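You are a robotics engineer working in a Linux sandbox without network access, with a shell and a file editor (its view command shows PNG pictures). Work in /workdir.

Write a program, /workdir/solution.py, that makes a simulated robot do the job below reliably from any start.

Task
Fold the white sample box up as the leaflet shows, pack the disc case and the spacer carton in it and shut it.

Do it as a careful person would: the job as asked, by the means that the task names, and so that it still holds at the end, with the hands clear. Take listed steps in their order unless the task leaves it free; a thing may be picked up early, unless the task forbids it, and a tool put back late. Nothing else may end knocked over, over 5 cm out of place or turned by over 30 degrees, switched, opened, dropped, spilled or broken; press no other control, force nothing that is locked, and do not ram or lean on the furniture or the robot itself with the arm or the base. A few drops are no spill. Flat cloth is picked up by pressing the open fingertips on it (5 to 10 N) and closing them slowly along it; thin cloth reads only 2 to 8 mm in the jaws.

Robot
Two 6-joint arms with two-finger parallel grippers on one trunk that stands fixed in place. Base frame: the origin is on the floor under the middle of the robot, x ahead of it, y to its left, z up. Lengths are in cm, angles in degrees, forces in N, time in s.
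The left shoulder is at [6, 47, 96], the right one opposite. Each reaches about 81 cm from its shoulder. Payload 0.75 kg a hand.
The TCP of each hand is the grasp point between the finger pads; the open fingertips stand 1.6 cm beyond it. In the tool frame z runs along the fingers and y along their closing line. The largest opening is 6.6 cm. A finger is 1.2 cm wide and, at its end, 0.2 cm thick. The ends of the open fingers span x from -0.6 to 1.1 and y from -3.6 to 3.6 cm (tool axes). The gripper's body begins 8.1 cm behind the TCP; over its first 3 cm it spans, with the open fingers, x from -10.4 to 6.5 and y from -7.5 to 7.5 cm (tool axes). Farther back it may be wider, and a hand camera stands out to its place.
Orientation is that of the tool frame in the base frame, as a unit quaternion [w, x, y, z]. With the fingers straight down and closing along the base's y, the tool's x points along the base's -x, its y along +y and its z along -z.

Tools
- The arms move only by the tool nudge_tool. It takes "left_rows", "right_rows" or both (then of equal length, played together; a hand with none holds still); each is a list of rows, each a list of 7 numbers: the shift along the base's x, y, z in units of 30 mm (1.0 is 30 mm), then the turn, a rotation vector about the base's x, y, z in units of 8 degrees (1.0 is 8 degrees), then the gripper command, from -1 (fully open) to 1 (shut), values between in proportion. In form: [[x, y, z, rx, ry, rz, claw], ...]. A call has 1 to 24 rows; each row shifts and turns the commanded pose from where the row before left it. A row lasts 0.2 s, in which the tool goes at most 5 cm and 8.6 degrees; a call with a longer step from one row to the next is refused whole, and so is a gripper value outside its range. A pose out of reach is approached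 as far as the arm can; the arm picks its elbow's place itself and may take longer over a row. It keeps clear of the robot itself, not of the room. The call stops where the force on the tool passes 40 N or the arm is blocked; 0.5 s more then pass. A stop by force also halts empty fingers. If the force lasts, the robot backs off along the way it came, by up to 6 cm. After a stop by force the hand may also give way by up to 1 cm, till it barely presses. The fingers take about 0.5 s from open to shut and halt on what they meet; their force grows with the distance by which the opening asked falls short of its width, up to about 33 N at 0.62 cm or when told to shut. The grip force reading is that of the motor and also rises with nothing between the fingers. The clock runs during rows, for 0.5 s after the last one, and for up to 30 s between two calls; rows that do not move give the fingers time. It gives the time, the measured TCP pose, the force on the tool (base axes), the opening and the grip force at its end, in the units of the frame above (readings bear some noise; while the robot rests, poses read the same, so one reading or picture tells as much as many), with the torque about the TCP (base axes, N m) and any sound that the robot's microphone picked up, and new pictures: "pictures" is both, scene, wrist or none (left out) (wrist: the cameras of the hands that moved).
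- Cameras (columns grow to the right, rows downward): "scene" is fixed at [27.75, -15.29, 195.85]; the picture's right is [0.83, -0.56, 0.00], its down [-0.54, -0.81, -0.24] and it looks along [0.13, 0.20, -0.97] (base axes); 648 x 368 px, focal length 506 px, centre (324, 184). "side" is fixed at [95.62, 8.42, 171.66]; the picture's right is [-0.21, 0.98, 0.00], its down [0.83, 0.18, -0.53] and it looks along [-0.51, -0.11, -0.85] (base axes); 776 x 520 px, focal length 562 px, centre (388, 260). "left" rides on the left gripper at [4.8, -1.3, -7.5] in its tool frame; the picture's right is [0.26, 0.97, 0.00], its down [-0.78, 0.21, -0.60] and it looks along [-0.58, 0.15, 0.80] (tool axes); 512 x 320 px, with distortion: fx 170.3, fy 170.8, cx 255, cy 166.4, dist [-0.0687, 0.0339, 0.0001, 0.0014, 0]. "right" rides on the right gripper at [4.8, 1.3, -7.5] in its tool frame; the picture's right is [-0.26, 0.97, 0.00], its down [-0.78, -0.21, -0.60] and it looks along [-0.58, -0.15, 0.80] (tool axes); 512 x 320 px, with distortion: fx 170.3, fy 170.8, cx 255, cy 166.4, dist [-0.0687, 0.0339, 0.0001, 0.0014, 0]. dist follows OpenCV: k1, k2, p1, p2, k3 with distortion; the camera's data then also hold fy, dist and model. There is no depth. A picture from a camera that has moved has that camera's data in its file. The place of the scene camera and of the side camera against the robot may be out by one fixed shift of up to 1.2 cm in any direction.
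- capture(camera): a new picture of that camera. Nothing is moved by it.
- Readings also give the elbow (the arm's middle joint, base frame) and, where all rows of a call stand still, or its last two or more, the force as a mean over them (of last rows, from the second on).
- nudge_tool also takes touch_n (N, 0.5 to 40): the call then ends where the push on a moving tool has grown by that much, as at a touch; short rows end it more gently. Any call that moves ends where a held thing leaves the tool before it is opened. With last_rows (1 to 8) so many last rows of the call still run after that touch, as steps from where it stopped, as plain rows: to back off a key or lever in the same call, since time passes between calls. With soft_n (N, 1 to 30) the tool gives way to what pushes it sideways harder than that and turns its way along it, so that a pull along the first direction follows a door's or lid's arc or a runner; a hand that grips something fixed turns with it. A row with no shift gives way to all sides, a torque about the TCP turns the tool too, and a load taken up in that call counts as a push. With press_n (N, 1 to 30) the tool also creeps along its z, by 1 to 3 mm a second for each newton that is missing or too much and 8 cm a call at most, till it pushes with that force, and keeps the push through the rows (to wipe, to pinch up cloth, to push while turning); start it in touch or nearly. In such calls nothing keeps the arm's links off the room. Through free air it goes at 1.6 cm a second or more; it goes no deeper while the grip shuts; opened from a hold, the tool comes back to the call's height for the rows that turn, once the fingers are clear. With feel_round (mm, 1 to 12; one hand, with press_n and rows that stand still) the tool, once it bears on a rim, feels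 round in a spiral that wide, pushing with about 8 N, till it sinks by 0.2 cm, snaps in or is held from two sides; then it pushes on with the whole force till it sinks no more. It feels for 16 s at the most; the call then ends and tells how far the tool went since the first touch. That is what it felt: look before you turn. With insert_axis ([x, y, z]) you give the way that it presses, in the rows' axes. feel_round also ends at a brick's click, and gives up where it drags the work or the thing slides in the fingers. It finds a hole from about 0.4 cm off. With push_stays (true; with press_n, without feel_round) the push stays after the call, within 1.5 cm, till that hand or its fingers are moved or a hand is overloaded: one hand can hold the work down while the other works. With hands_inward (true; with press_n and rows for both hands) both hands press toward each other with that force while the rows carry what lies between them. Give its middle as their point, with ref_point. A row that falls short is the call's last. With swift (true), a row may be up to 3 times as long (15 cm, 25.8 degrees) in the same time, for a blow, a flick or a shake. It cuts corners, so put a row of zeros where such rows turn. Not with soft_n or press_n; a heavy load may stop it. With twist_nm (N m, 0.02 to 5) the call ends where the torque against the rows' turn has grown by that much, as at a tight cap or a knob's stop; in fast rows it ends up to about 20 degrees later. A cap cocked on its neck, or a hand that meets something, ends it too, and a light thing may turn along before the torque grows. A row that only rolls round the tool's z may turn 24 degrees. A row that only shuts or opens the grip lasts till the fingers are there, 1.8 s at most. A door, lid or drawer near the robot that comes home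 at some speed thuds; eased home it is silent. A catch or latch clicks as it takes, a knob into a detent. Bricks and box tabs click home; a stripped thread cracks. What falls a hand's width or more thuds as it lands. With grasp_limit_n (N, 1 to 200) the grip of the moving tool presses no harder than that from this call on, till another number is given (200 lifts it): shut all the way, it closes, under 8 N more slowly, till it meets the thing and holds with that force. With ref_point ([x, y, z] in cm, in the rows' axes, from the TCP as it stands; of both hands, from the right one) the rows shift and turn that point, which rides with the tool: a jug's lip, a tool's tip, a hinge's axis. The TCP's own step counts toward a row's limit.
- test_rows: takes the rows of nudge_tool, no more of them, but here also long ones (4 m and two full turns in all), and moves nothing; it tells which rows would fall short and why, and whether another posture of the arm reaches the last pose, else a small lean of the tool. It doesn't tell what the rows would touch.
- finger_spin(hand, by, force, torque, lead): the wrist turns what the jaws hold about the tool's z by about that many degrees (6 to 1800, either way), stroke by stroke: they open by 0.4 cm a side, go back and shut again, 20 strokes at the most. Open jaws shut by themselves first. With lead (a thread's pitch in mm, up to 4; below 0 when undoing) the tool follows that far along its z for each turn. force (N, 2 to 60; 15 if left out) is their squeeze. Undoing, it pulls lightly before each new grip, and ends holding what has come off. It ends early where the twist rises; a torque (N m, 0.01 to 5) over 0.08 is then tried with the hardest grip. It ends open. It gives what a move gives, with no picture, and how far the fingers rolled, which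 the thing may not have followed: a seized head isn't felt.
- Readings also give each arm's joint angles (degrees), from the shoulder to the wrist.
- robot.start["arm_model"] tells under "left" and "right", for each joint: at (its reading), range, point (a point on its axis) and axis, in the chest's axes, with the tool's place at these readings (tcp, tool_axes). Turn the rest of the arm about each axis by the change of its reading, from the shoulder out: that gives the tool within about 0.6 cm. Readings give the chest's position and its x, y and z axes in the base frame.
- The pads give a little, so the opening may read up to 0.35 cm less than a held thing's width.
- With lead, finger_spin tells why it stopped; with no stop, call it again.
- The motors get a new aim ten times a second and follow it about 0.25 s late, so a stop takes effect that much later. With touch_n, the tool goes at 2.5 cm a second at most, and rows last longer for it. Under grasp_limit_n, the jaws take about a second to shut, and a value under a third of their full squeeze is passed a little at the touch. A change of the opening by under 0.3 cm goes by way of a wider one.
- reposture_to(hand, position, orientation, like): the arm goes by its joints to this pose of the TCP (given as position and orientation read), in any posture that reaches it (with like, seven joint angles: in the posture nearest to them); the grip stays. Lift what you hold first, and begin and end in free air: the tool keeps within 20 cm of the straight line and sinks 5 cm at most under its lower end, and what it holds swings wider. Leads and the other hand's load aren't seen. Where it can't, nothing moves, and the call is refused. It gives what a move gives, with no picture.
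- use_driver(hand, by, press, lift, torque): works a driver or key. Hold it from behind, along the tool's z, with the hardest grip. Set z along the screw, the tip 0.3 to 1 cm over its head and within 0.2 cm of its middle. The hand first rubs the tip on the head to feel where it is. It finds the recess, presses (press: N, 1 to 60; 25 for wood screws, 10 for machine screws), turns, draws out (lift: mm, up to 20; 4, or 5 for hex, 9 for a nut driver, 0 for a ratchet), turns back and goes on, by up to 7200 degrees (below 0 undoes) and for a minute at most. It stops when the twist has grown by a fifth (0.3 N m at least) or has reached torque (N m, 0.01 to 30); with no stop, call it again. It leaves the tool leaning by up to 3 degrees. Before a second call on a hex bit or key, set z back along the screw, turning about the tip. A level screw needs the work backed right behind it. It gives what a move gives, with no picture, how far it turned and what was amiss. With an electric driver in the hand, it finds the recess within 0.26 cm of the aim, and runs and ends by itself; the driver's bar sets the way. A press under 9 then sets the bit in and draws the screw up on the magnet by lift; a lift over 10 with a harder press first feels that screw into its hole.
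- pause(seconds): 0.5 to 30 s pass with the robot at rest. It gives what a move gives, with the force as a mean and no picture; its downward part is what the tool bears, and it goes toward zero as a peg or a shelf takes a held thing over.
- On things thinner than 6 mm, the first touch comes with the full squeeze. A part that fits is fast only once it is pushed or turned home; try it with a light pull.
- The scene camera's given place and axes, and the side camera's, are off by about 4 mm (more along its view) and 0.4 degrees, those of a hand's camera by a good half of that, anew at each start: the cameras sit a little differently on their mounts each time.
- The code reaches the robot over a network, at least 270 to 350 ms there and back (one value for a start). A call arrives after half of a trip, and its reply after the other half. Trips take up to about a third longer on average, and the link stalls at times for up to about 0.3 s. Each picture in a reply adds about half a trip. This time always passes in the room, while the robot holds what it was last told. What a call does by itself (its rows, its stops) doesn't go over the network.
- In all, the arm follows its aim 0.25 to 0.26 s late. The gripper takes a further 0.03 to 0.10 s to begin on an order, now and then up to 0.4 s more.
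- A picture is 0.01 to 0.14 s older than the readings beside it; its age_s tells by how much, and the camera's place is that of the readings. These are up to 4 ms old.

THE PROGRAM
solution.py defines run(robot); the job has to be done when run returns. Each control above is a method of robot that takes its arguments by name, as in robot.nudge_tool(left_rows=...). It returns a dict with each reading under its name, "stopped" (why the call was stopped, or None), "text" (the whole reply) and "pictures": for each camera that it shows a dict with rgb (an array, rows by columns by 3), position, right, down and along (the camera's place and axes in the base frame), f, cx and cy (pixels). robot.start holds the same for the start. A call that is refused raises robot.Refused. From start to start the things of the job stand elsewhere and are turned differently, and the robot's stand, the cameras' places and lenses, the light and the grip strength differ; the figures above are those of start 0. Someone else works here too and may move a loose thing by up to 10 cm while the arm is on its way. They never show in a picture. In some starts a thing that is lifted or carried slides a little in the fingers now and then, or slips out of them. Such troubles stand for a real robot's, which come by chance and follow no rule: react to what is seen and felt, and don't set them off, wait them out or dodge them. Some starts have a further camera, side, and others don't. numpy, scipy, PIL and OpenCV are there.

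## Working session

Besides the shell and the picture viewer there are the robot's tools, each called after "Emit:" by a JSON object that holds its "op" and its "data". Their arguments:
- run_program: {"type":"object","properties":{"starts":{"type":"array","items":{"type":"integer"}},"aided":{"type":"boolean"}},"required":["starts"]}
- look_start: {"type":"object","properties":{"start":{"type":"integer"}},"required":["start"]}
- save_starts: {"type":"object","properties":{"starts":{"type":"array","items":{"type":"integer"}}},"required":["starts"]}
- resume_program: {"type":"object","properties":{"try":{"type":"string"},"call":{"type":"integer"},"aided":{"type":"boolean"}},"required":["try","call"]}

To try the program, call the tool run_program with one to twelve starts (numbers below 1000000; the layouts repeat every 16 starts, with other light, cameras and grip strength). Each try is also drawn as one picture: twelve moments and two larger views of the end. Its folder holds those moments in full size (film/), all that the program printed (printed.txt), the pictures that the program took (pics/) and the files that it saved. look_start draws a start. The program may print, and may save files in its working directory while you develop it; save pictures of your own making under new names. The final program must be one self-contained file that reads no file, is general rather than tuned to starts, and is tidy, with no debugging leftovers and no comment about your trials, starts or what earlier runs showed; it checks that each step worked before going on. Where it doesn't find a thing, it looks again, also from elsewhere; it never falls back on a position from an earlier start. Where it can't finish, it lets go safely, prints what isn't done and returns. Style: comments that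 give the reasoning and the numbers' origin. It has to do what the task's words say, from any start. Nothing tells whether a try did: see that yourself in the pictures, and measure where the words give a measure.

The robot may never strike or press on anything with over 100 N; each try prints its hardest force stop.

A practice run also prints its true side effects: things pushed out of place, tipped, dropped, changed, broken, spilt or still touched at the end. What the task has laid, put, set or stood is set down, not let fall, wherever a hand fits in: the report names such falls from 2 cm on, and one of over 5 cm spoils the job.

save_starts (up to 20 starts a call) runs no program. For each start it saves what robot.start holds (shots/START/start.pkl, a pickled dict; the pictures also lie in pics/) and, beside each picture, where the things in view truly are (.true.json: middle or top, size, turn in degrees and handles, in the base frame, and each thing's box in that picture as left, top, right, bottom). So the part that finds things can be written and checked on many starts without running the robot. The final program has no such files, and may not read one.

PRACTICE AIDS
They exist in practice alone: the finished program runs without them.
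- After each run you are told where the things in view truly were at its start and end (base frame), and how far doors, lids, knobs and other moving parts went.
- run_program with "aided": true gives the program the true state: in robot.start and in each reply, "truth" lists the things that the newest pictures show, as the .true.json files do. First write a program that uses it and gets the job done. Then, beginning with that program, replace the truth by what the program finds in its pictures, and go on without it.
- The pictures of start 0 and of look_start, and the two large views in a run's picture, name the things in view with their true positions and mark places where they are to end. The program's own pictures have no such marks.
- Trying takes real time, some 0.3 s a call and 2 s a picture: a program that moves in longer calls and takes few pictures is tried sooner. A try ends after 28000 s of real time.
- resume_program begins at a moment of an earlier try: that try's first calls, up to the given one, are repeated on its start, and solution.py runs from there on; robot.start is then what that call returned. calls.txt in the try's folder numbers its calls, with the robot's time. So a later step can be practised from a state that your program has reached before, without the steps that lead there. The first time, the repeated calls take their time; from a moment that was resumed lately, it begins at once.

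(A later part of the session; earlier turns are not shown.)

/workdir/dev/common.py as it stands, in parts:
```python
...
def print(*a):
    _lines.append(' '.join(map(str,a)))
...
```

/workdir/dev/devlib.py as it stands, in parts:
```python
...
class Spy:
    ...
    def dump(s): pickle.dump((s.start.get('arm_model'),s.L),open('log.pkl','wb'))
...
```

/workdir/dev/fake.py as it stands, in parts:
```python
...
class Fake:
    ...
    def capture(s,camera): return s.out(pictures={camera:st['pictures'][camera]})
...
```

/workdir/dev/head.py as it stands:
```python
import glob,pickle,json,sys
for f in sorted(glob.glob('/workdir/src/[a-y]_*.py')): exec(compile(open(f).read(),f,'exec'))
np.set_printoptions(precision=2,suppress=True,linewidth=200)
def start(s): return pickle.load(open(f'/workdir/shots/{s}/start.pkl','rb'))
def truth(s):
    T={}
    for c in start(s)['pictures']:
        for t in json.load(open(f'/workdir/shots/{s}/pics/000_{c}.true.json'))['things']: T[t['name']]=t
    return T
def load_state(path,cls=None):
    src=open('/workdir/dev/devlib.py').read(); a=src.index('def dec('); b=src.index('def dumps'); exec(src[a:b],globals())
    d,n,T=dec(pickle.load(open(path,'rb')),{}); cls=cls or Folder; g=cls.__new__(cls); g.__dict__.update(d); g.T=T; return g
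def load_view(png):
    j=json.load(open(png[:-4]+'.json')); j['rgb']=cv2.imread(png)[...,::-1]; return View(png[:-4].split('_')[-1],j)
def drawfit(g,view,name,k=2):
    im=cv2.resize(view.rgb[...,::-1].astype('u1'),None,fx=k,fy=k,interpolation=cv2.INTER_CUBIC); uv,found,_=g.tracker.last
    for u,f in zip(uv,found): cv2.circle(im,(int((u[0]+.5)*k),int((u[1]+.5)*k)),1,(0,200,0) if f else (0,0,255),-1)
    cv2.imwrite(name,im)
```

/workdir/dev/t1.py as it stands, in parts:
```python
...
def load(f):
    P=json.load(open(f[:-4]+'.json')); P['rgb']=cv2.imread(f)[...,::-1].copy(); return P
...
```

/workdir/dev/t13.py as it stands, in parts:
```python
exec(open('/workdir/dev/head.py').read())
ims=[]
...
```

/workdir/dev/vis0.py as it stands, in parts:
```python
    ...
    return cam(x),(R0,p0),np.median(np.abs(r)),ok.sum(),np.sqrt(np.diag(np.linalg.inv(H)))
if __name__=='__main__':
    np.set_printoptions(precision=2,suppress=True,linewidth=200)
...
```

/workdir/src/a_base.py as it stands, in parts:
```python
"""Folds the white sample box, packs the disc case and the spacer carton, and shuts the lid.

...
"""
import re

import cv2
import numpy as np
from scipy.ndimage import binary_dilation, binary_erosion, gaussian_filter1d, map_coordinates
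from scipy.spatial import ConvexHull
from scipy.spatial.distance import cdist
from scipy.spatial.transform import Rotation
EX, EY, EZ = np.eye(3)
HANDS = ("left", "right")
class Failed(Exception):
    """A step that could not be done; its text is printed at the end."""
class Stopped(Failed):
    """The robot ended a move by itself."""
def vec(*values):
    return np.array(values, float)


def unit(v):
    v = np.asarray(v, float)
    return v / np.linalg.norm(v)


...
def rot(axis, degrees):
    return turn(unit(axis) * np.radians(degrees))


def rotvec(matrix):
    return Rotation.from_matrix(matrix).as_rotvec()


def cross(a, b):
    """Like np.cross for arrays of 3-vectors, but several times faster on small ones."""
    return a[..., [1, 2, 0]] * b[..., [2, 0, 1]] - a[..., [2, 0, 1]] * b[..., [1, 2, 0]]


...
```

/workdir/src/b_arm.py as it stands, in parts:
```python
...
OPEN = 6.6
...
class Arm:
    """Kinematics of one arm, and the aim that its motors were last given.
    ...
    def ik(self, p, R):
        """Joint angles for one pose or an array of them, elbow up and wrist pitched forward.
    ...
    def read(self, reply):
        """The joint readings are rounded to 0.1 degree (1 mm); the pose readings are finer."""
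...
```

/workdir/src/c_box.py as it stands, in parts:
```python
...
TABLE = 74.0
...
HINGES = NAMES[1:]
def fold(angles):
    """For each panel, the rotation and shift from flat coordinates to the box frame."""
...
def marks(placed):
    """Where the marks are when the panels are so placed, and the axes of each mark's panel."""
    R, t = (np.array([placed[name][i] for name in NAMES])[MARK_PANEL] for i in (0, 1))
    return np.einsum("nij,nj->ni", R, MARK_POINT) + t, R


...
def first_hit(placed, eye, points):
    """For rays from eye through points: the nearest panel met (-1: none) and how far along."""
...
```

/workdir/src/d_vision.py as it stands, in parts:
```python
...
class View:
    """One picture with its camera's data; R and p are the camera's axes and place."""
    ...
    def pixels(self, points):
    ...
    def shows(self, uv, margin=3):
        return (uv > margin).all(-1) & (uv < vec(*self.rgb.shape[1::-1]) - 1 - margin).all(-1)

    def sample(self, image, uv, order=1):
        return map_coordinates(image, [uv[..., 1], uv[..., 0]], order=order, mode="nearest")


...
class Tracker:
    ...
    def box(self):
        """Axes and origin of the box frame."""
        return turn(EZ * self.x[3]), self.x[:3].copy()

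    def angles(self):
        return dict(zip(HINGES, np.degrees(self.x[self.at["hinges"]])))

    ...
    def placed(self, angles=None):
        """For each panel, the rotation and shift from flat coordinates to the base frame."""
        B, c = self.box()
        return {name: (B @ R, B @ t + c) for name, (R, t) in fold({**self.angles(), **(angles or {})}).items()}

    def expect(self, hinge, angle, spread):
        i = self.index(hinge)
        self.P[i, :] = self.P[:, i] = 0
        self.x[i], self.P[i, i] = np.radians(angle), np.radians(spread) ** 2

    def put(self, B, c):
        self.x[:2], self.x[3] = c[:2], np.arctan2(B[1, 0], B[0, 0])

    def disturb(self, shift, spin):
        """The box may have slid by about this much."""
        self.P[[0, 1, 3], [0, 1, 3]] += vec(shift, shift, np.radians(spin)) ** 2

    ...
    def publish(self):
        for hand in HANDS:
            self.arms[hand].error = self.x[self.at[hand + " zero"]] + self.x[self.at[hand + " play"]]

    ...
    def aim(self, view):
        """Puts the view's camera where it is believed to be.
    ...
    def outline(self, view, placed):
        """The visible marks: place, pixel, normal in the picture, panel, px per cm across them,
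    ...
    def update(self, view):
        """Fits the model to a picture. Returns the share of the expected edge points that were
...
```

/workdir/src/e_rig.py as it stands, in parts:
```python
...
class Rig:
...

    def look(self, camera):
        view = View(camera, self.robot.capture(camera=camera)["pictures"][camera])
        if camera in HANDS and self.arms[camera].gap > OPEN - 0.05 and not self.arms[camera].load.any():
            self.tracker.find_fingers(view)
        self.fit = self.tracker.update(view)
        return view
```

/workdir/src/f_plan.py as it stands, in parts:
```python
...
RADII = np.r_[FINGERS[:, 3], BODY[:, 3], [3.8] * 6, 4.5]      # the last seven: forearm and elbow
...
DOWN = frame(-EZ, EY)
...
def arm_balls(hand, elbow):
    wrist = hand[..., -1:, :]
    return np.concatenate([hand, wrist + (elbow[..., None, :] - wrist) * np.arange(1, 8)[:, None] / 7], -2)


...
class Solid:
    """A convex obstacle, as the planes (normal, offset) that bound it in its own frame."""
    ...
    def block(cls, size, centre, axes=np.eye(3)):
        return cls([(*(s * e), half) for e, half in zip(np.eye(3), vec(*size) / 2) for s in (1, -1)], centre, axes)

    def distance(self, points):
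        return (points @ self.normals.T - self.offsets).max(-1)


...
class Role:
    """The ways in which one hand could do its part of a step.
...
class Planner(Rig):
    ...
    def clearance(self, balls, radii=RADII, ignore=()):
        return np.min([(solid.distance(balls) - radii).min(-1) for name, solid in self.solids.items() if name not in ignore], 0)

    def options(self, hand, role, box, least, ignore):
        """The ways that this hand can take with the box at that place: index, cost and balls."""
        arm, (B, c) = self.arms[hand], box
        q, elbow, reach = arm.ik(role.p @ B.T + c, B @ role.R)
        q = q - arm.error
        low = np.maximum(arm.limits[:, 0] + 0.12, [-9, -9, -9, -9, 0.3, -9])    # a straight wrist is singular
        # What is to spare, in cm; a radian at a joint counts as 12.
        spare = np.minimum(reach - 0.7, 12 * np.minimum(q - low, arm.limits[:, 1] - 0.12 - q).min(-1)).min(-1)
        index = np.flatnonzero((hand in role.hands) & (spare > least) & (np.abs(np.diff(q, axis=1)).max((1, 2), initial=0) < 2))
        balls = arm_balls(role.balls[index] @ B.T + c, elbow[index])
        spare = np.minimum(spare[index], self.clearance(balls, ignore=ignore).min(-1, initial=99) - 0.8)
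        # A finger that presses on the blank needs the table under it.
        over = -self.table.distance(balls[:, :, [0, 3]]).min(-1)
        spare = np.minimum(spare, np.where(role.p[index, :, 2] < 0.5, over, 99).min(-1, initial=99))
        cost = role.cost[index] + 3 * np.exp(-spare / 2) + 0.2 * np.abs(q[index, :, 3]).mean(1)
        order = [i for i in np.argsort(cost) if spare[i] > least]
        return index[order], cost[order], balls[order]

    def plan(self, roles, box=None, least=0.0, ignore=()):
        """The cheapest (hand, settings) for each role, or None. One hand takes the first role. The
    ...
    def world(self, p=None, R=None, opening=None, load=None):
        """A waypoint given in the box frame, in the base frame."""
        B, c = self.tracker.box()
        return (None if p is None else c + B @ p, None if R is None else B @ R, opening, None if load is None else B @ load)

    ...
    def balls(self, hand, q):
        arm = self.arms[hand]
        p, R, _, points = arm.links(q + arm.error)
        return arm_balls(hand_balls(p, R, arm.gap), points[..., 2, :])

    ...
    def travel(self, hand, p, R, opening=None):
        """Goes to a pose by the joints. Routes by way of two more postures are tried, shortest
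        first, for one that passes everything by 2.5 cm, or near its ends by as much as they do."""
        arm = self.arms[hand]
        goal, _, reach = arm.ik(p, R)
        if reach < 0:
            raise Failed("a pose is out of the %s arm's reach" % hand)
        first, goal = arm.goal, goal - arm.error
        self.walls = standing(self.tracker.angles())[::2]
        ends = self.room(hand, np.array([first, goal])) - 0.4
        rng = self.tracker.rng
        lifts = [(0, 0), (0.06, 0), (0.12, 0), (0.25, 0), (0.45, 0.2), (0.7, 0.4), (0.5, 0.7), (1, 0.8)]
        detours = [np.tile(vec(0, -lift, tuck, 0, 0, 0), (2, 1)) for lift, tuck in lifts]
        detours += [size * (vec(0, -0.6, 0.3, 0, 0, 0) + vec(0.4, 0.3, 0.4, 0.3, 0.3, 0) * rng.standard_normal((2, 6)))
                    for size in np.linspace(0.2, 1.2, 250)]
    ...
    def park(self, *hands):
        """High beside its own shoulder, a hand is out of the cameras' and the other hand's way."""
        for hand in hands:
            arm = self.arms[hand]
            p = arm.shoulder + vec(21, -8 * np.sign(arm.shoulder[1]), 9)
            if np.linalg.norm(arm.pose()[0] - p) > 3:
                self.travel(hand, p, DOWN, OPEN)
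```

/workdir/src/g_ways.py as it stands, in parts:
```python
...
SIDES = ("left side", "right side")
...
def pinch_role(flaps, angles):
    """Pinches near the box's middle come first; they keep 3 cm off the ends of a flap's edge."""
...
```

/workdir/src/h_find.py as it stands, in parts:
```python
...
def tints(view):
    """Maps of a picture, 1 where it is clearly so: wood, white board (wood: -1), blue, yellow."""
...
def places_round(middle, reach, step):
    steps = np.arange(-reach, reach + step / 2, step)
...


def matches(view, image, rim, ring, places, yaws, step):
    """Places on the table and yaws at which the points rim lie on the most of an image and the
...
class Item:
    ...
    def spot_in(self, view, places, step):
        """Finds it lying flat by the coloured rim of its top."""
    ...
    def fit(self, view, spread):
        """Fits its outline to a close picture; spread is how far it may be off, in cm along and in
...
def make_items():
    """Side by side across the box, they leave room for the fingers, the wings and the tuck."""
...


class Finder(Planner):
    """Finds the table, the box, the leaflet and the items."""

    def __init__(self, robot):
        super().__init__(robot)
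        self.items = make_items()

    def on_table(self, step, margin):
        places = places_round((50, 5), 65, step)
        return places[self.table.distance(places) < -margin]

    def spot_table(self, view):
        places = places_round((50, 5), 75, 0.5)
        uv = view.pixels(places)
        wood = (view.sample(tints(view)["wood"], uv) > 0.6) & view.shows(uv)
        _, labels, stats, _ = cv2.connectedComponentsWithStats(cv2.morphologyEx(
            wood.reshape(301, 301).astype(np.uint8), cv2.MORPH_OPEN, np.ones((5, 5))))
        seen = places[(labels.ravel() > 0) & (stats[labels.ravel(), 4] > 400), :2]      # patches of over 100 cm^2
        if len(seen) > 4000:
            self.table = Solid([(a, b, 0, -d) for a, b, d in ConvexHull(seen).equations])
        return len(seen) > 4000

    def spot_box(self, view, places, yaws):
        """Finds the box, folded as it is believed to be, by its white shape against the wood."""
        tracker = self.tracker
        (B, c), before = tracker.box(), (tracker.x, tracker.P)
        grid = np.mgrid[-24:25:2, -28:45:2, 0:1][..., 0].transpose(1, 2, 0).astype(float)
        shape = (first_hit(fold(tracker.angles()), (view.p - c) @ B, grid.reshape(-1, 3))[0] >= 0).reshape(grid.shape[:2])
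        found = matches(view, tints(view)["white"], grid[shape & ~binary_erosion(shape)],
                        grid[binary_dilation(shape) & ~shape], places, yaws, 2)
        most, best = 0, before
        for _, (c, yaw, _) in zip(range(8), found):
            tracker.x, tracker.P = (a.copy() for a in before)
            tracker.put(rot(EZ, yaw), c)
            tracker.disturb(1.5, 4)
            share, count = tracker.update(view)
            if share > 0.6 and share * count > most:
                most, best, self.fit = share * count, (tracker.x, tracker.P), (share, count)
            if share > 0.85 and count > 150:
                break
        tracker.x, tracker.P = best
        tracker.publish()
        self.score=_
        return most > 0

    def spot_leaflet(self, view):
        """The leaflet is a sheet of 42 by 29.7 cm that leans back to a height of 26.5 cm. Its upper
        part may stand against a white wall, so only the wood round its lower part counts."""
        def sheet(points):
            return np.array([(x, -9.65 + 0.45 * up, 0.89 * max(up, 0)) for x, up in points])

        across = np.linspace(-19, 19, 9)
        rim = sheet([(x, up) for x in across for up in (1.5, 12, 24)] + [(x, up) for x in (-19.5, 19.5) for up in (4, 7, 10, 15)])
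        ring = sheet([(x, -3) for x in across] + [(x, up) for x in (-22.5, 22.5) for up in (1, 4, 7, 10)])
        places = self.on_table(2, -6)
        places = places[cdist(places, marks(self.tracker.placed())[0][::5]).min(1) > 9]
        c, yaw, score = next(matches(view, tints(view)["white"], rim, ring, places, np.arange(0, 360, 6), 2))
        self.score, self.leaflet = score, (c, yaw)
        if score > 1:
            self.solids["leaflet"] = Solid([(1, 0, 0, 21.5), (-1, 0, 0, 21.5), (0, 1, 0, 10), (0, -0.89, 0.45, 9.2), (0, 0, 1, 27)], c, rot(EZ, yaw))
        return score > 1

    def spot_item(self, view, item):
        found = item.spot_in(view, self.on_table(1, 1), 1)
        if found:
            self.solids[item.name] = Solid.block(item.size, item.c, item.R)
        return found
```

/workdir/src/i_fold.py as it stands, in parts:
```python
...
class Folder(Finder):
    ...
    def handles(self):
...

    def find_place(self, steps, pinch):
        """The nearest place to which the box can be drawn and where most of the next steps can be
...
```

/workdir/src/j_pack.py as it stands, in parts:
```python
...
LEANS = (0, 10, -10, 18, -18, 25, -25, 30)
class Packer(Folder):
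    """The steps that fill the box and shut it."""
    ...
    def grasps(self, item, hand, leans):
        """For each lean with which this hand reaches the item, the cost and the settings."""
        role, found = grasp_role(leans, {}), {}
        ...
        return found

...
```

View /workdir/dev/a.png

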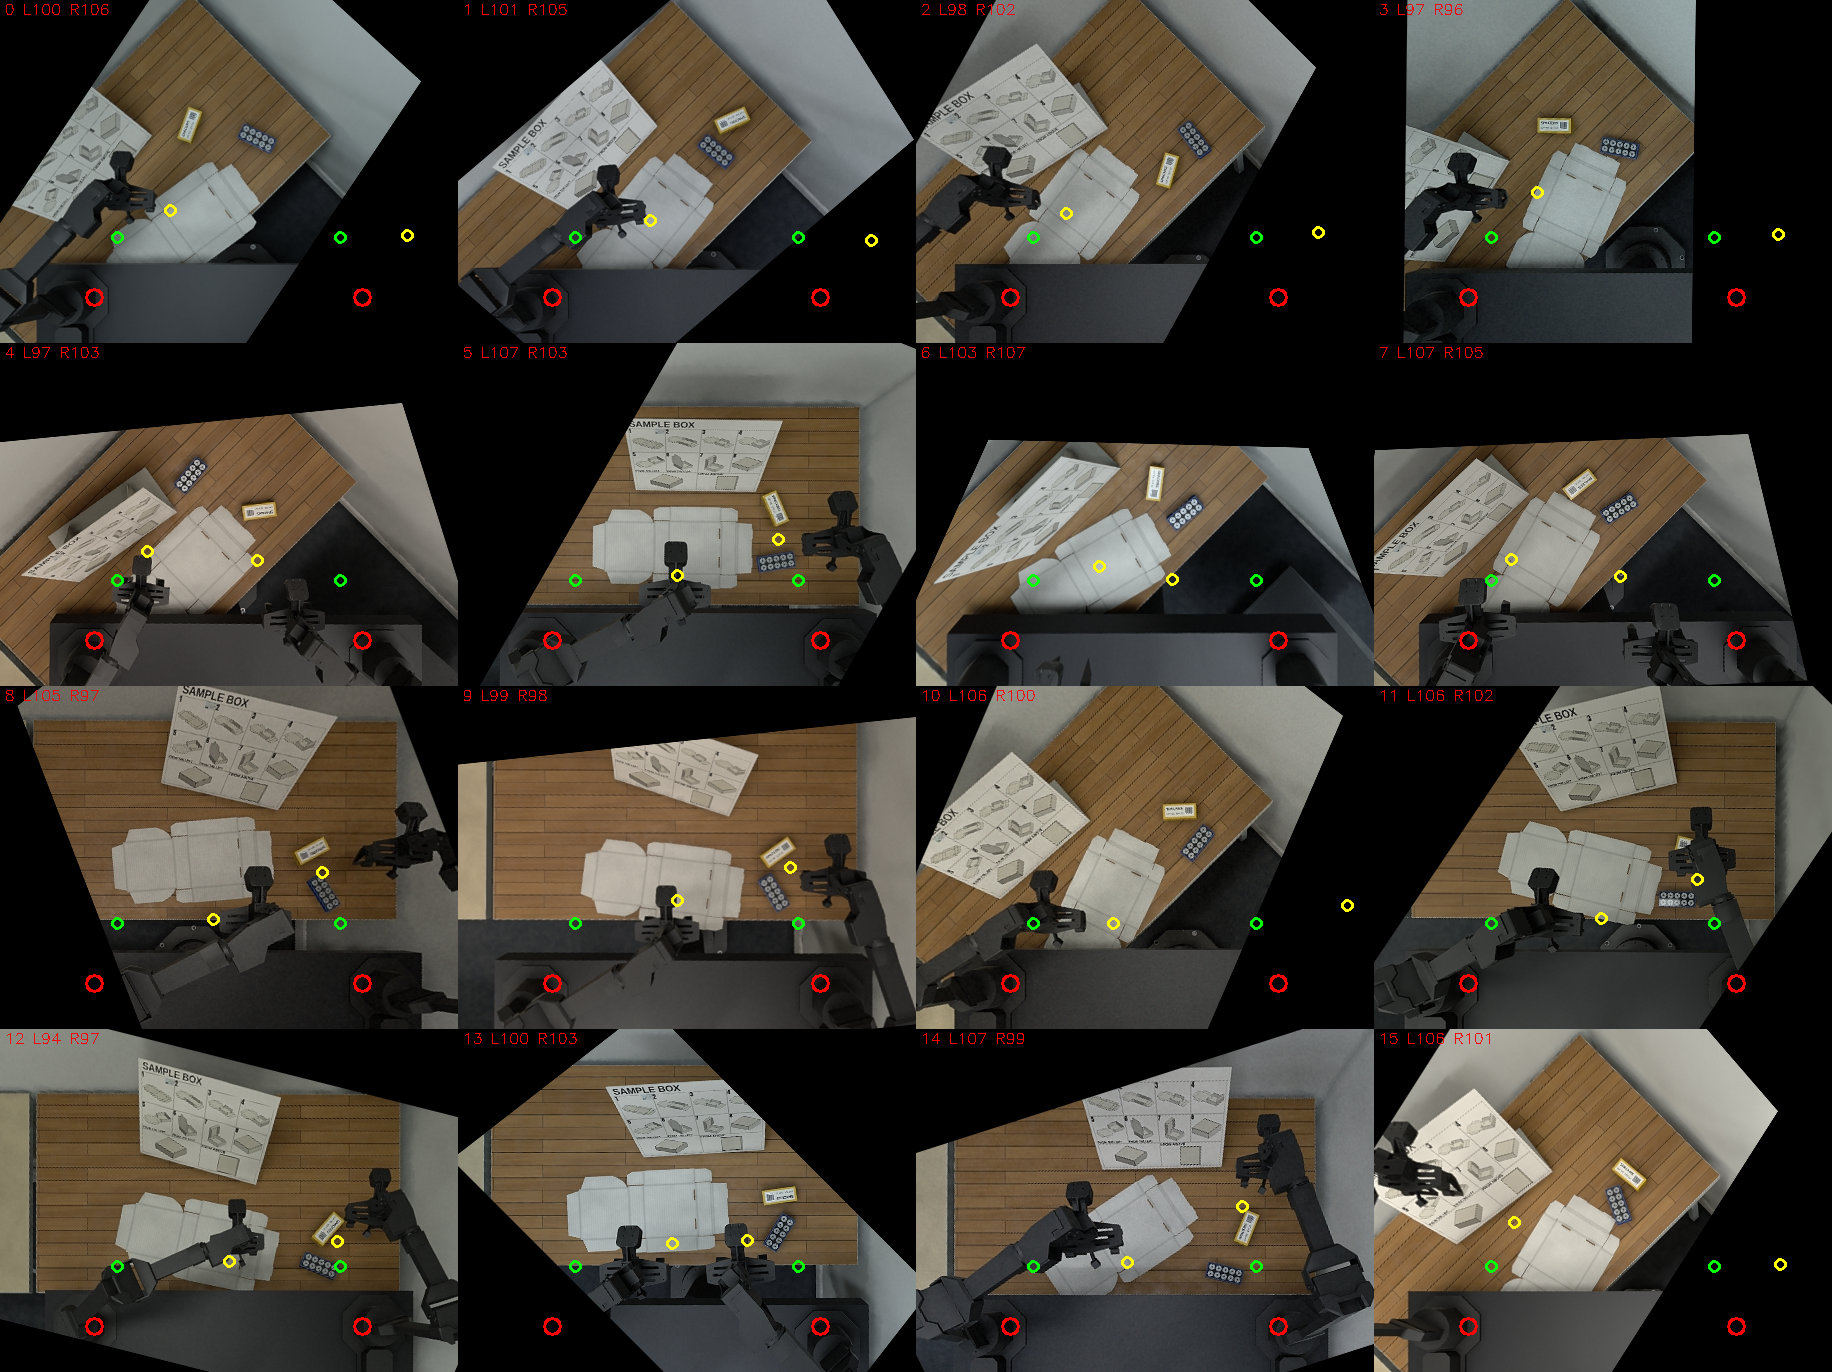

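```bash
cd /workdir; mkdir -p bak; cp -r src bak/src_$(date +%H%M); python - <<'E'
p='/workdir/src/h_find.py'; s=open(p).read()
a=s.index('class Finder(')
s=s[:a]+'''class Finder(Planner):
    """Finds the table, the box, the leaflet and the items."""

    def __init__(self, robot):
        super().__init__(robot)
        self.items = make_items()
        self.loose = list(self.items)       # those that are not yet packed
        self.leaflet_score = 0

    def on_table(self, step, beyond):
        places = places_round((50, 5), 65, step)
        return places[self.table.distance(places) < beyond]

    def spot_table(self, view):
        """The top is what the wood spans. Where something light lies beyond an edge, a wall stands."""
        places, maps = places_round((50, 5), 75, 0.5), tints(view)
        uv = view.pixels(places)
        wood = ((view.sample(maps["wood"], uv) > 0.6) & view.shows(uv)).reshape(301, 301).astype(np.uint8)
        _, labels, stats, _ = cv2.connectedComponentsWithStats(cv2.morphologyEx(wood, cv2.MORPH_OPEN, np.ones((5, 5))))
        seen = places[(labels.ravel() > 0) & (stats[labels.ravel(), 4] > 400), :2]      # patches of over 100 cm^2
        if len(seen) < 4000:
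            return False
        corners = cv2.approxPolyDP(cv2.convexHull(seen.astype(np.float32)), 0.8, True)[:, 0]
        corners, planes = np.c_[corners, np.full(len(corners), TABLE)], []
        for i, (a, b) in enumerate(zip(corners, np.roll(corners, -1, 0))):
            out = unit(cross(b - a, EZ))
            planes.append((*out, out @ a))
            wall, uv = Solid([(*-out, -out @ a)]), view.pixels(np.linspace(a, b, 20) + 8 * out)
            if ((view.sample(maps["white"], uv) > 0.5) & view.shows(uv)).mean() > 0.5 and np.linalg.norm(b - a) > 20:
                if min(wall.distance(arm.shoulder) for arm in self.arms.values()) > 8:
                    self.solids["wall %d" % i] = wall
        self.table = Solid(planes)
        return True

    def spot_box(self, view, places, yaws):
        """Finds the box, folded as it is believed to be, by its white shape against the wood."""
        tracker = self.tracker
        (B, c), before = tracker.box(), (tracker.x, tracker.P)
        eye = (view.p - c) @ B
        grid = np.mgrid[-24:25:2, -28:45:2, 0:1][..., 0].transpose(1, 2, 0).astype(float)
        shape = (first_hit(fold(tracker.angles()), eye, grid.reshape(-1, 3))[0] >= 0).reshape(grid.shape[:2])
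        found = matches(view, tints(view)["white"], grid[shape & ~binary_erosion(shape)],
                        grid[binary_dilation(shape) & ~shape], places, yaws, 2)
        most, best = 0, before
        for _, (c, yaw, _) in zip(range(8), found):
            tracker.x, tracker.P = (a.copy() for a in before)
            tracker.put(rot(EZ, yaw), c)
            tracker.disturb(1.5, 4)
            share, count = tracker.update(view)
            if share > 0.7 and count > 80 and share * count > most:
                most, best = share * count, (tracker.x, tracker.P)
            if share > 0.85 and count > 150:
                break
        tracker.x, tracker.P = best
        tracker.publish()
        return most > 0

    def spot_leaflet(self, view):
        """The leaflet is a sheet of 42 by 29.7 cm that leans back to a height of 26.5 cm. Its upper
        part may stand against a white wall, so only the wood round its lower part counts. Seen
        whole, it scores 2."""
        def sheet(points):
            return np.array([(x, -9.65 + 0.45 * up, 0.89 * max(up, 0)) for x, up in points])

        across = np.linspace(-19, 19, 9)
        rim = sheet([(x, up) for x in across for up in (1.5, 12, 24)] + [(x, up) for x in (-19.5, 19.5) for up in (4, 7, 10, 15)])
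        ring = sheet([(x, -3) for x in across] + [(x, up) for x in (-22.5, 22.5) for up in (1, 4, 7, 10)])
        places = self.on_table(2, 6)
        places = places[cdist(places, marks(self.tracker.placed())[0][::5]).min(1) > 9]
        c, yaw, score = next(matches(view, tints(view)["white"], rim, ring, places, np.arange(0, 360, 6), 2))
        if score > max(1.25, self.leaflet_score):
            self.leaflet_score = score
            self.leaflet = c, yaw
            self.solids["leaflet"] = Solid([(1, 0, 0, 21.5), (-1, 0, 0, 21.5), (0, 1, 0, 10), (0, -0.89, 0.45, 9.2), (0, 0, 1, 27)],
                                           c, rot(EZ, yaw))
        return self.leaflet_score > 1.4

    def spot_item(self, view, item):
        found = item.spot_in(view, self.on_table(1, 2), 1)
        if found:
            self.solids[item.name] = Solid.block(item.size, item.c, item.R)
        return found

    def views(self):
        """Pictures of the table, for as long as something is looked for: from the fixed cameras,
        again with the arms out of their way, and from the hands' cameras."""
        fixed = [camera for camera in ("scene", "side") if camera in self.robot.start["pictures"]]
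        yield from map(self.picture, fixed)
        if not any(len(arm.held) for arm in self.arms.values()):
            self.park(*HANDS)
            yield from map(self.picture, fixed)
            for hand, arm in self.arms.items():
                for x, y in ((22, 10), (30, 40), (42, 20)):
                    self.travel(hand, arm.shoulder + vec(x, -y * np.sign(arm.shoulder[1]), 9), DOWN, OPEN)
                    yield self.picture(hand)
                    yield self.picture("scene")
                self.park(hand)

    def seek(self, name, spot):
        if not any(map(spot, self.views())):
            raise Failed("the %s is not to be seen" % name)

    def seek_item(self, item):
        self.seek(item.name, lambda view: self.spot_item(view, item))

    def seek_box(self):
        """Finds the box within 14 cm of where it was. Returns whether it lies elsewhere."""
        B, c = self.tracker.box()
        yaws = np.degrees(self.tracker.x[3]) + np.arange(-48, 49, 6)
        self.seek("box", lambda view: self.spot_box(view, places_round(c, 14, 2), yaws))
        return np.linalg.norm(self.tracker.box()[1] - c) + 15 * np.linalg.norm(rotvec(B.T @ self.tracker.box()[0])) > 1.5

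    def watch(self, hand):
        """A look at the box with a hand's camera. If that fits badly, the scene camera tells
        whether the box is still where it was."""
        view = self.look(hand)
        if self.fit[0] < 0.7:
            self.look("scene")
            if self.fit[0] < 0.75 and self.seek_box():
                raise Stopped("the box has moved")
        return view

    def calibrate(self, hand, count=5):
        """Looks at the blank in postures that differ widely, which tells the joints' zero errors."""
        arm, rng = self.arms[hand], self.tracker.rng
        poses = [(rng.uniform((-9, -16, 6), (9, 22, 10)), rot(EZ, rng.uniform(-180, 180)) @ DOWN @ rot(EY, rng.uniform(5, 35)))
                 for _ in range(1500)]
        role = Role([(0, pose, [(*pose, OPEN)]) for pose in poses], {})
        seen = [arm.q * [1, 1, 1, 0, 1, 0]]
        for _ in range(count):
            index = self.options(hand, role, self.tracker.box(), 1.5, ())[0]
            if not len(index):
                break
            B, c = self.tracker.box()
            q = arm.ik(role.p[index, 0] @ B.T + c, B @ role.R[index, 0])[0]
            pick = cdist(q * [3, 3, 3, 1, 1, 0.5], np.array(seen) * [3, 3, 3, 1, 1, 0.5]).min(1).argmax() if len(seen) > 1 else 0
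            seen.append(q[pick])
            self.travel(hand, *self.world(*role.settings[index[pick]])[:2], OPEN)
            with suppress(Stopped):
                self.watch(hand)
        self.park(hand)

    def survey(self):
        """Until the leaflet is found, the hands stay above its height."""
        self.solids["leaflet"] = Solid([(0, 0, 1, TABLE + 27)])
        self.park(*HANDS)
        self.seek("table", self.spot_table)
        self.seek("box", lambda view: self.spot_box(view, self.on_table(2, 8), np.arange(0, 360, 6)))
        if not any(map(self.spot_leaflet, self.views())) and not self.leaflet_score:
            raise Failed("the leaflet is not to be seen")
        for item in self.items:
            self.seek_item(item)
        for hand in HANDS:
            self.calibrate(hand)
        # The scene camera's place against the arms is known now, and with it that of all it shows.
        view = self.look("scene")
        self.leaflet_score -= 0.15
        self.spot_table(view)
        self.spot_leaflet(view)
        for item in self.items:
            self.spot_item(view, item)
'''
open(p,'w').write(s)
p='/workdir/src/a_base.py'; s=open(p).read()
s=s.replace('from scipy.spatial import ConvexHull\n','').replace('import re\n','import re\nfrom contextlib import suppress\n'); open(p,'w').write(s)
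p='/workdir/src/e_rig.py'; s=open(p).read()
s=s.replace('''    def look(self, camera):
        view = View(camera, self.robot.capture(camera=camera)["pictures"][camera])
''','''    def picture(self, camera):
        view = View(camera, self.robot.capture(camera=camera)["pictures"][camera])
        self.tracker.aim(view)
        return view

    def look(self, camera):
        view = self.picture(camera)
''').replace('raise Failed("a pose','raise Stopped("a pose'); open(p,'w').write(s)
p='/workdir/src/f_plan.py'; s=open(p).read()
s=s.replace('raise Failed("a pose','raise Stopped("a pose'); open(p,'w').write(s)
E
cat > dev/dry.py <<'E'
exec(open('/workdir/dev/head.py').read())
import time
class R: pass
LEAF={3:((42.1,51.7),-33),0:((51.7,46.5),-38)}
def make(s):
    r=R(); r.start=start(s); g=Packer(r); v=View('scene',r.start['pictures']['scene']); g.tracker.aim(v)
    T={**truth(s%16),**truth(s%16+16)}; b=T['white sample box']
    g.spot_table(v); g.tracker.put(rot(EZ,b['yaw']),vec(*b['centre'])); g.tracker.update(v); g.tracker.put(rot(EZ,b['yaw']),vec(*b['centre'])); g.tracker.x[2]=74
    g.spot_leaflet(v); v2=View('side',r.start['pictures']['side']); g.spot_leaflet(v2)
    for it in g.items:
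        t=T[it.name]; it.c=vec(*t['centre']); it.R=rot(EZ,t['yaw']); g.solids[it.name]=Solid.block(it.size,it.c,it.R)
    return g
def setang(g,step):
    A={'raise':{'front':20},'front':dict(front=90,top=90,inner=90),'back':dict(back=40)}.get(step,{step:90} if step in HINGES else {})
    for k,v in A.items(): g.tracker.expect(k,v,1)
if __name__=='__main__':
  for s in map(int,sys.argv[2:]):
    g=make(s); t=time.time(); o='%d leaf %.1f %s walls %d:'%(s,g.leaflet_score,g.leaflet[0][:2].round(),sum('wall' in k for k in g.solids))
    if sys.argv[1]=='noitems': [g.solids.pop(it.name) for it in g.items]
    if not g.plan(g.roles[g.todo[0]]): g.todo[:2]=g.todo[1::-1]
    while g.todo:
        step=g.todo[0]
        if not g.plan(g.roles[step]):
            place=g.handles() and g.find_place(list(g.todo),pinch_role(g.handles(),g.tracker.angles()))
            if not place: o+=' FAIL '+step; break
            g.tracker.put(*place[0][-1]); o+=' [%s: %s %.0f,%.0f,%.0f n%d]'%(step,place[1][0],*g.tracker.x[:2],np.degrees(g.tracker.x[3]),g.found)
        setang(g,step); g.todo.pop(0)
    print(o,'%.0fs'%(time.time()-t),[[len(g.grasps(it,h,LEANS)) for h in HANDS] for it in g.items],flush=True)
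E
(timeout 560 python dev/dry.py items $(seq 0 7) > /tmp/a.txt 2>&1 & timeout 560 python dev/dry.py items $(seq 8 15) > /tmp/b.txt 2>&1; wait); cat /tmp/a.txt /tmp/b.txt
```

```text
0 leaf 1.9 [52. 46.] walls 1: [left side: l 42,9,36 n2] FAIL right back ear 1s [[0, 1], [0, 0]]
1 leaf 2.0 [56. 32.] walls 1: [left back ear: l 41,10,51 n1] [right back ear: l 31,4,21 n1] [left front ear: l 39,10,51 n1] [right front ear: l 31,4,21 n1] [inner: l 33,-2,21 n2] [front: l 31,7,31 n1] [tuck: l 51,4,51 n2] [lid: l 51,4,31 n1] 8s [[0, 5], [0, 0]]
2 leaf 1.9 [63. 36.] walls 2: FAIL left back ear 1s [[0, 4], [0, 7]]
3 leaf 1.6 [44. 52.] walls 2: [left back ear: l 39,1,5 n4] FAIL inner 2s [[0, 0], [0, 0]]
4 leaf 2.0 [48. 40.] walls 3: FAIL left back ear 1s [[0, 0], [0, 7]]
5 leaf 2.0 [68. -4.] walls 2: [left side: l 40,9,-11 n5] [inner: l 38,12,-21 n1] [raise: l 42,0,-1 n7] 7s [[0, 8], [0, 2]]
6 leaf 2.0 [59. 28.] walls 0: [left side: l 33,12,40 n1] FAIL left back ear 1s [[0, 8], [0, 0]]
7 leaf 2.0 [50. 48.] walls 1: FAIL left back ear 1s [[0, 0], [1, 0]]
8 leaf 2.0 [80.  1.] walls 1: FAIL right side 0s [[0, 6], [0, 8]]
9 leaf 1.9 [80.  1.] walls 2: [left side: l 40,12,-17 n3] [left front ear: l 42,12,-17 n2] [inner: l 42,12,-27 n1] [raise: l 42,0,-7 n7] 13s [[0, 6], [0, 8]]
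10 leaf 2.0 [57. 42.] walls 2: [left back ear: l 40,9,54 n1] [right back ear: l 34,6,4 n1] [left front ear: l 40,9,24 n1] [right front ear: l 34,6,14 n1] FAIL inner 5s [[0, 8], [0, 0]]
11 leaf 2.0 [80. -4.] walls 3: [right front ear: l 39,10,-34 n2] [raise: l 43,1,-4 n7] 3s [[0, 8], [0, 8]]
12 leaf 2.0 [70.  7.] walls 3: [left side: l 42,9,-2 n2] [right back ear: l 40,9,-12 n3] [inner: l 36,-3,8 n2] [front: r 40,-3,-2 n6] 9s [[0, 5], [0, 8]]
13 leaf 2.0 [76. -6.] walls 1: FAIL right side 0s [[0, 8], [0, 5]]
14 leaf 2.0 [72. -6.] walls 4: [right back ear: r 41,-7,14 n5] [front: r 41,-4,-6 n6] 4s [[0, 0], [0, 8]]
15 leaf 1.9 [55. 39.] walls 2: FAIL left back ear 1s [[0, 7], [0, 0]]
```

```bash
cd /workdir; (timeout 560 python dev/dry.py noitems $(seq 0 7) > /tmp/a.txt 2>&1 & timeout 560 python dev/dry.py noitems $(seq 8 15) > /tmp/b.txt 2>&1; wait); cat /tmp/a.txt /tmp/b.txt
```

```text
0 leaf 1.9 [52. 46.] walls 1: [left side: l 42,9,36 n2] [right back ear: l 44,-3,6 n3] FAIL inner 3s [[0, 1], [0, 0]]
1 leaf 2.0 [56. 32.] walls 1: [left back ear: r 41,-8,11 n6] [front: r 35,7,41 n1] [tuck: r 51,1,51 n3] [back: r 39,-8,1 n2] 5s [[0, 5], [0, 0]]
2 leaf 1.9 [63. 36.] walls 2: [left back ear: l 40,-1,2 n4] [inner: r 38,-4,22 n2] [front: r 40,-1,2 n2] 7s [[0, 4], [0, 7]]
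3 leaf 1.6 [44. 52.] walls 2: [left back ear: r 39,-2,15 n4] [front: r 41,-5,-15 n2] [left wing: r 41,-5,-5 n4] 4s [[0, 0], [0, 0]]
4 leaf 2.0 [48. 40.] walls 3: [left back ear: l 40,12,44 n1] [right back ear: r 40,-9,24 n5] [front: r 32,9,34 n1] [tuck: l 52,-0,54 n4] [lid: r 50,-0,34 n1] 5s [[0, 0], [0, 7]]
5 leaf 2.0 [68. -4.] walls 2: [left side: r 40,-9,9 n7] [front: r 40,-3,-1 n6] 3s [[0, 8], [0, 2]]
6 leaf 2.0 [59. 28.] walls 0: [left side: l 41,9,50 n2] [right back ear: r 41,-9,20 n5] [front: r 35,9,40 n1] [tuck: r 51,-0,50 n3] [lid: r 51,-0,30 n1] 5s [[0, 8], [0, 0]]
7 leaf 2.0 [50. 48.] walls 1: [left back ear: l 40,-1,9 n4] [inner: r 40,-4,19 n2] [front: r 36,8,39 n1] [tuck: r 44,-4,9 n5] 7s [[0, 0], [1, 0]]
8 leaf 2.0 [80.  1.] walls 1: FAIL right side 0s [[0, 6], [0, 8]]
9 leaf 1.9 [80.  1.] walls 2: [left side: l 40,12,-17 n3] [left front ear: l 40,-6,3 n4] [front: r 42,-3,-7 n6] 11s [[0, 6], [0, 8]]
10 leaf 2.0 [57. 42.] walls 2: [left back ear: l 40,-3,14 n4] [front: r 38,9,44 n1] [tuck: r 50,3,34 n5] 4s [[0, 8], [0, 0]]
11 leaf 2.0 [80. -4.] walls 3: [right front ear: r 37,-5,-4 n3] [front: r 41,-2,-4 n6] 3s [[0, 8], [0, 8]]
12 leaf 2.0 [70.  7.] walls 3: [left side: r 40,-9,8 n4] [front: r 40,-3,-2 n6] 4s [[0, 5], [0, 8]]
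13 leaf 2.0 [76. -6.] walls 1: FAIL right side 0s [[0, 8], [0, 8]]
14 leaf 2.0 [72. -6.] walls 4: [right back ear: r 41,-7,14 n5] [front: r 41,-4,-6 n6] 4s [[0, 0], [0, 8]]
15 leaf 1.9 [55. 39.] walls 2: [left back ear: r 38,-2,9 n2] [left wing: r 50,-2,49 n3] [lid: r 50,-2,29 n1] 6s [[0, 7], [0, 4]]
```

```bash
cd /workdir; cat > dev/t14.py <<'E'
import sys; __name__='x'; exec(open('/workdir/dev/dry.py').read())
def why(g,role,hand,box=None):
    arm,(B,c)=g.arms[hand],box or g.tracker.box()
    q,elbow,reach=arm.ik(role.p@B.T+c,B@role.R)
    low=np.maximum(arm.limits[:,0]+0.12,[-9,-9,-9,-9,0.3,-9])
    J=12*np.minimum(q-low,arm.limits[:,1]-0.12-q).min(1); balls=arm_balls(role.balls@B.T+c,elbow)
    comp={'reach':(reach-.7).min(1),**{'j%d'%i:J[:,i] for i in range(6)},**{n:(s.distance(balls)-RADII).min((1,2))-.8 for n,s in g.solids.items()},'jump':2-np.abs(np.diff(q,axis=1)).max((1,2))}
    over=-g.table.distance(balls[:,:,[0,3]]).min(-1); comp['table']=np.where(role.p[:,:,2]<.5,over,99).min(-1)
    M=np.array(list(comp.values())); best=M.min(0).argsort()[::-1][:2]
    for b in best: print('  ',hand,role.settings[b] if np.isscalar(role.settings[b][1]) else '',{k:round(float(v[b]),1) for k,v in comp.items() if v[b]<1.5})
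if len(sys.argv)>1:
  g=make(int(sys.argv[1]))
  box=(rot(EZ,float(sys.argv[5])),vec(float(sys.argv[3]),float(sys.argv[4]),74)) if len(sys.argv)>3 else None
  for step in sys.argv[2].split(','):
    for role in g.roles[step]:
        print(step,len(role.cost))
        for h in HANDS: why(g,role,h,box)
E
python dev/t14.py 8 'left side,right side'; python dev/t14.py 5 'left side'; python dev/t14.py 0 'left side,inner,raise,front' 42 0 5; python -c "
exec(open('dev/head.py').read()); print(np.degrees(Arm('left',start(0)).limits))"
```

```text
left side 54
   left (np.float64(7.0), 8, 1) {'reach': -1.1, 'j1': -4.2, 'j2': 0.5, 'j4': 1.3, 'jump': 0.7}
   left (np.float64(5.25), 0, 1) {'reach': -3.8, 'j1': -4.2, 'j2': 0.5, 'j4': 0.4, 'jump': 0.9}
   right (np.float64(-7.0), -8, -1) {'reach': -7.7, 'j1': -4.1, 'j2': 0.5, 'j4': 0.8, 'jump': 1.0}
   right (np.float64(-7.0), -8, 1) {'reach': -8.1, 'j1': -4.1, 'j2': 0.5, 'j4': 0.8, 'jump': 1.0}
right side 54
   left (np.float64(7.0), -8, -1) {'reach': -3.0, 'j1': -3.3, 'j2': 0.5, 'j5': -1.4, 'jump': -3.1}
   left (np.float64(7.0), -8, 1) {'reach': -3.5, 'j1': -3.3, 'j2': 0.5, 'jump': 0.7}
   right (np.float64(-7.0), 8, 1) {'reach': -9.7, 'j1': -3.4, 'j2': 0.5, 'j5': -0.6, 'jump': 1.0}
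   right (np.float64(-7.0), 8, -1) {'reach': -10.1, 'j1': -3.4, 'j2': 0.5, 'jump': 1.0}
left side 54
   left (np.float64(7.0), 8, -1) {'j1': -0.9, 'platform': -1.6, 'jump': 1.1}
   left (np.float64(7.0), 8, 1) {'j1': -0.6, 'platform': -1.6, 'jump': 1.1}
   right (np.float64(0.0), -8, -1) {'reach': 1.3, 'j1': -1.2, 'platform': -1.7, 'jump': 1.1}
   right (np.float64(0.0), -8, 1) {'reach': 0.7, 'j1': -1.6, 'platform': -1.7, 'jump': 1.1}
left side 54
   left (np.float64(7.0), 8, 1) {'j1': -0.4, 'platform': 1.4, 'jump': 1.1, 'table': 0.4}
   left (np.float64(7.0), 8, -1) {'j1': -0.7, 'platform': 1.4, 'jump': 1.1, 'table': 0.4}
   right (np.float64(-7.0), -8, -1) {'reach': 0.1, 'j1': -2.2, 'jump': 0.9, 'table': -3.3}
   right (np.float64(-7.0), -8, 1) {'reach': -0.4, 'j1': -2.9, 'jump': 0.9, 'table': -3.3}
inner 6
   left (0, 8, 1) {'reach': -14.1, 'j1': -3.4, 'j2': 0.5, 'j4': 1.3, 'platform': -1.6, 'jump': 0.9, 'table': 1.1}
   left (0, 8, -1) {'reach': -14.4, 'j1': -3.4, 'j2': 0.5, 'platform': -1.5, 'jump': 0.9, 'table': 1.1}
   right (0, 8, 1) {'reach': -0.2, 'j1': -2.6, 'platform': 0.4, 'jump': 1.0, 'table': 1.1}
   right (0, 8, -1) {'reach': -0.7, 'j1': -3.9, 'j2': 1.0, 'platform': -2.3, 'jump': 0.8, 'table': 1.1}
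raise 10
   left (0, -20, -1) {'reach': -9.6, 'j1': -3.1, 'j2': 0.5, 'platform': -0.8, 'jump': 1.3}
   left (0, -20, 1) {'reach': -9.9, 'j1': -3.0, 'j2': 0.5, 'platform': -0.7, 'jump': 1.3}
   right (0, -20, -1) {}
   right (0, -20, 1) {}
raise 411
   left  {}
   left  {}
   right  {}
   right  {}
front 10
   left (0, -20, -1) {'reach': -18.0, 'j1': -3.7, 'j2': 0.5, 'j4': 1.1, 'platform': -2.3}
   left (0, -20, 1) {'reach': -18.4, 'j1': -3.6, 'j2': 0.5, 'j4': 1.1, 'platform': -2.2}
   right (0, 10, 1) {'j1': 1.5}
   right (0, 0, 1) {'jump': 1.4}
front 411
   left  {}
   left  {}
   right  {}
   right  {}
front 96
   left  {}
   left  {}
   right  {}
   right  {}
[[-175.  175.]
 [-104.   70.]
 [   2.  178.]
 [-175.  175.]
 [-105.  126.]
 [-175.  175.]]
```

```bash
cd /workdir; python - <<'E'
p='/workdir/src/f_plan.py'; s=open(p).read()
s=s.replace('''        low = np.maximum(arm.limits[:, 0] + 0.12, [-9, -9, -9, -9, 0.3, -9])    # a straight wrist is singular
        # What is to spare, in cm; a radian at a joint counts as 12.
        spare = np.minimum(reach - 0.7, 12 * np.minimum(q - low, arm.limits[:, 1] - 0.12 - q).min(-1)).min(-1)
''','''        # The aim of a pressing shoulder leads by 0.05 radians; a straight wrist is singular.
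        low, high = np.maximum(arm.limits[:, 0] + 0.12, [-9, -9, -9, -9, 0.3, -9]), arm.limits[:, 1] - [0.12, 0.05, 0.12, 0.12, 0.12, 0.12]
        # What is to spare, in cm.
        spare = np.minimum(reach - 0.7, (np.minimum(q - low, high - q) * [12, 24, 12, 12, 12, 12]).min(-1)).min(-1)
''')
open(p,'w').write(s)
E
cat > dev/t15.py <<'E'
import sys; __name__='x'; exec(open('/workdir/dev/dry.py').read())
g=make(int(sys.argv[1])); [g.solids.pop(it.name) for it in g.items]
xs,ys,yaws=np.arange(56,27,-2),np.arange(26,-23,-3),np.arange(-20,71,10)
steps=sys.argv[2].split(','); rows=[]
footing = np.array([(x, y, 0) for x in (-5, 5) for y in (-5, 11)]); outline=marks(fold(dict.fromkeys(SIDES,90)))[0][::3]
for step in steps:
    F=np.zeros((len(yaws),len(xs),len(ys)))
    for k,yaw in enumerate(yaws):
        for i,x in enumerate(xs):
            for j,y in enumerate(ys):
                box=rot(EZ,yaw),vec(x,y,74)
                if g.table.distance(footing@box[0].T+box[1]).max()>0 or g.clearance(outline@box[0].T+box[1],0)<2: F[k,i,j]=-1
                else: F[k,i,j]=bool(g.plan(g.roles[step],box,0.5))
    rows.append(F)
pickle.dump((steps,rows),open(sys.argv[3],'wb'))
E
(python dev/t15.py 0 'left side,right side,left back ear,right back ear,left front ear,right front ear,inner' /tmp/f1.pkl & python dev/t15.py 0 'raise,front,tuck,left wing,right wing,back,lid' /tmp/f2.pkl; wait)
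cat > dev/t16.py <<'E'
import pickle,cv2,numpy as np
S,R=[],[]
for f in('/tmp/f1.pkl','/tmp/f2.pkl'):
    s,r=pickle.load(open(f,'rb')); S+=s; R+=r
rows=[]
for s,F in zip(S,R):
    t=[]
    for k,f in enumerate(F):
        im=np.array([(40,40,40),(130,130,130),(0,255,0)],'u1')[(f+1).astype(int)]; im=cv2.resize(im,None,fx=9,fy=6,interpolation=0)
        cv2.circle(im,(int((26/3+.5)*9),int((56-42)/2*6+3)),2,(0,0,255),-1)
        cv2.putText(im,s if k==0 else str(-20+10*k),(2,11),0,.4,(255,255,255),1); t.append(cv2.copyMakeBorder(im,1,1,1,1,0))
    rows.append(np.hstack(t))
cv2.imwrite('/workdir/dev/a.png',np.vstack(rows))
E
python dev/t16.py
```

```text
(no output)
```

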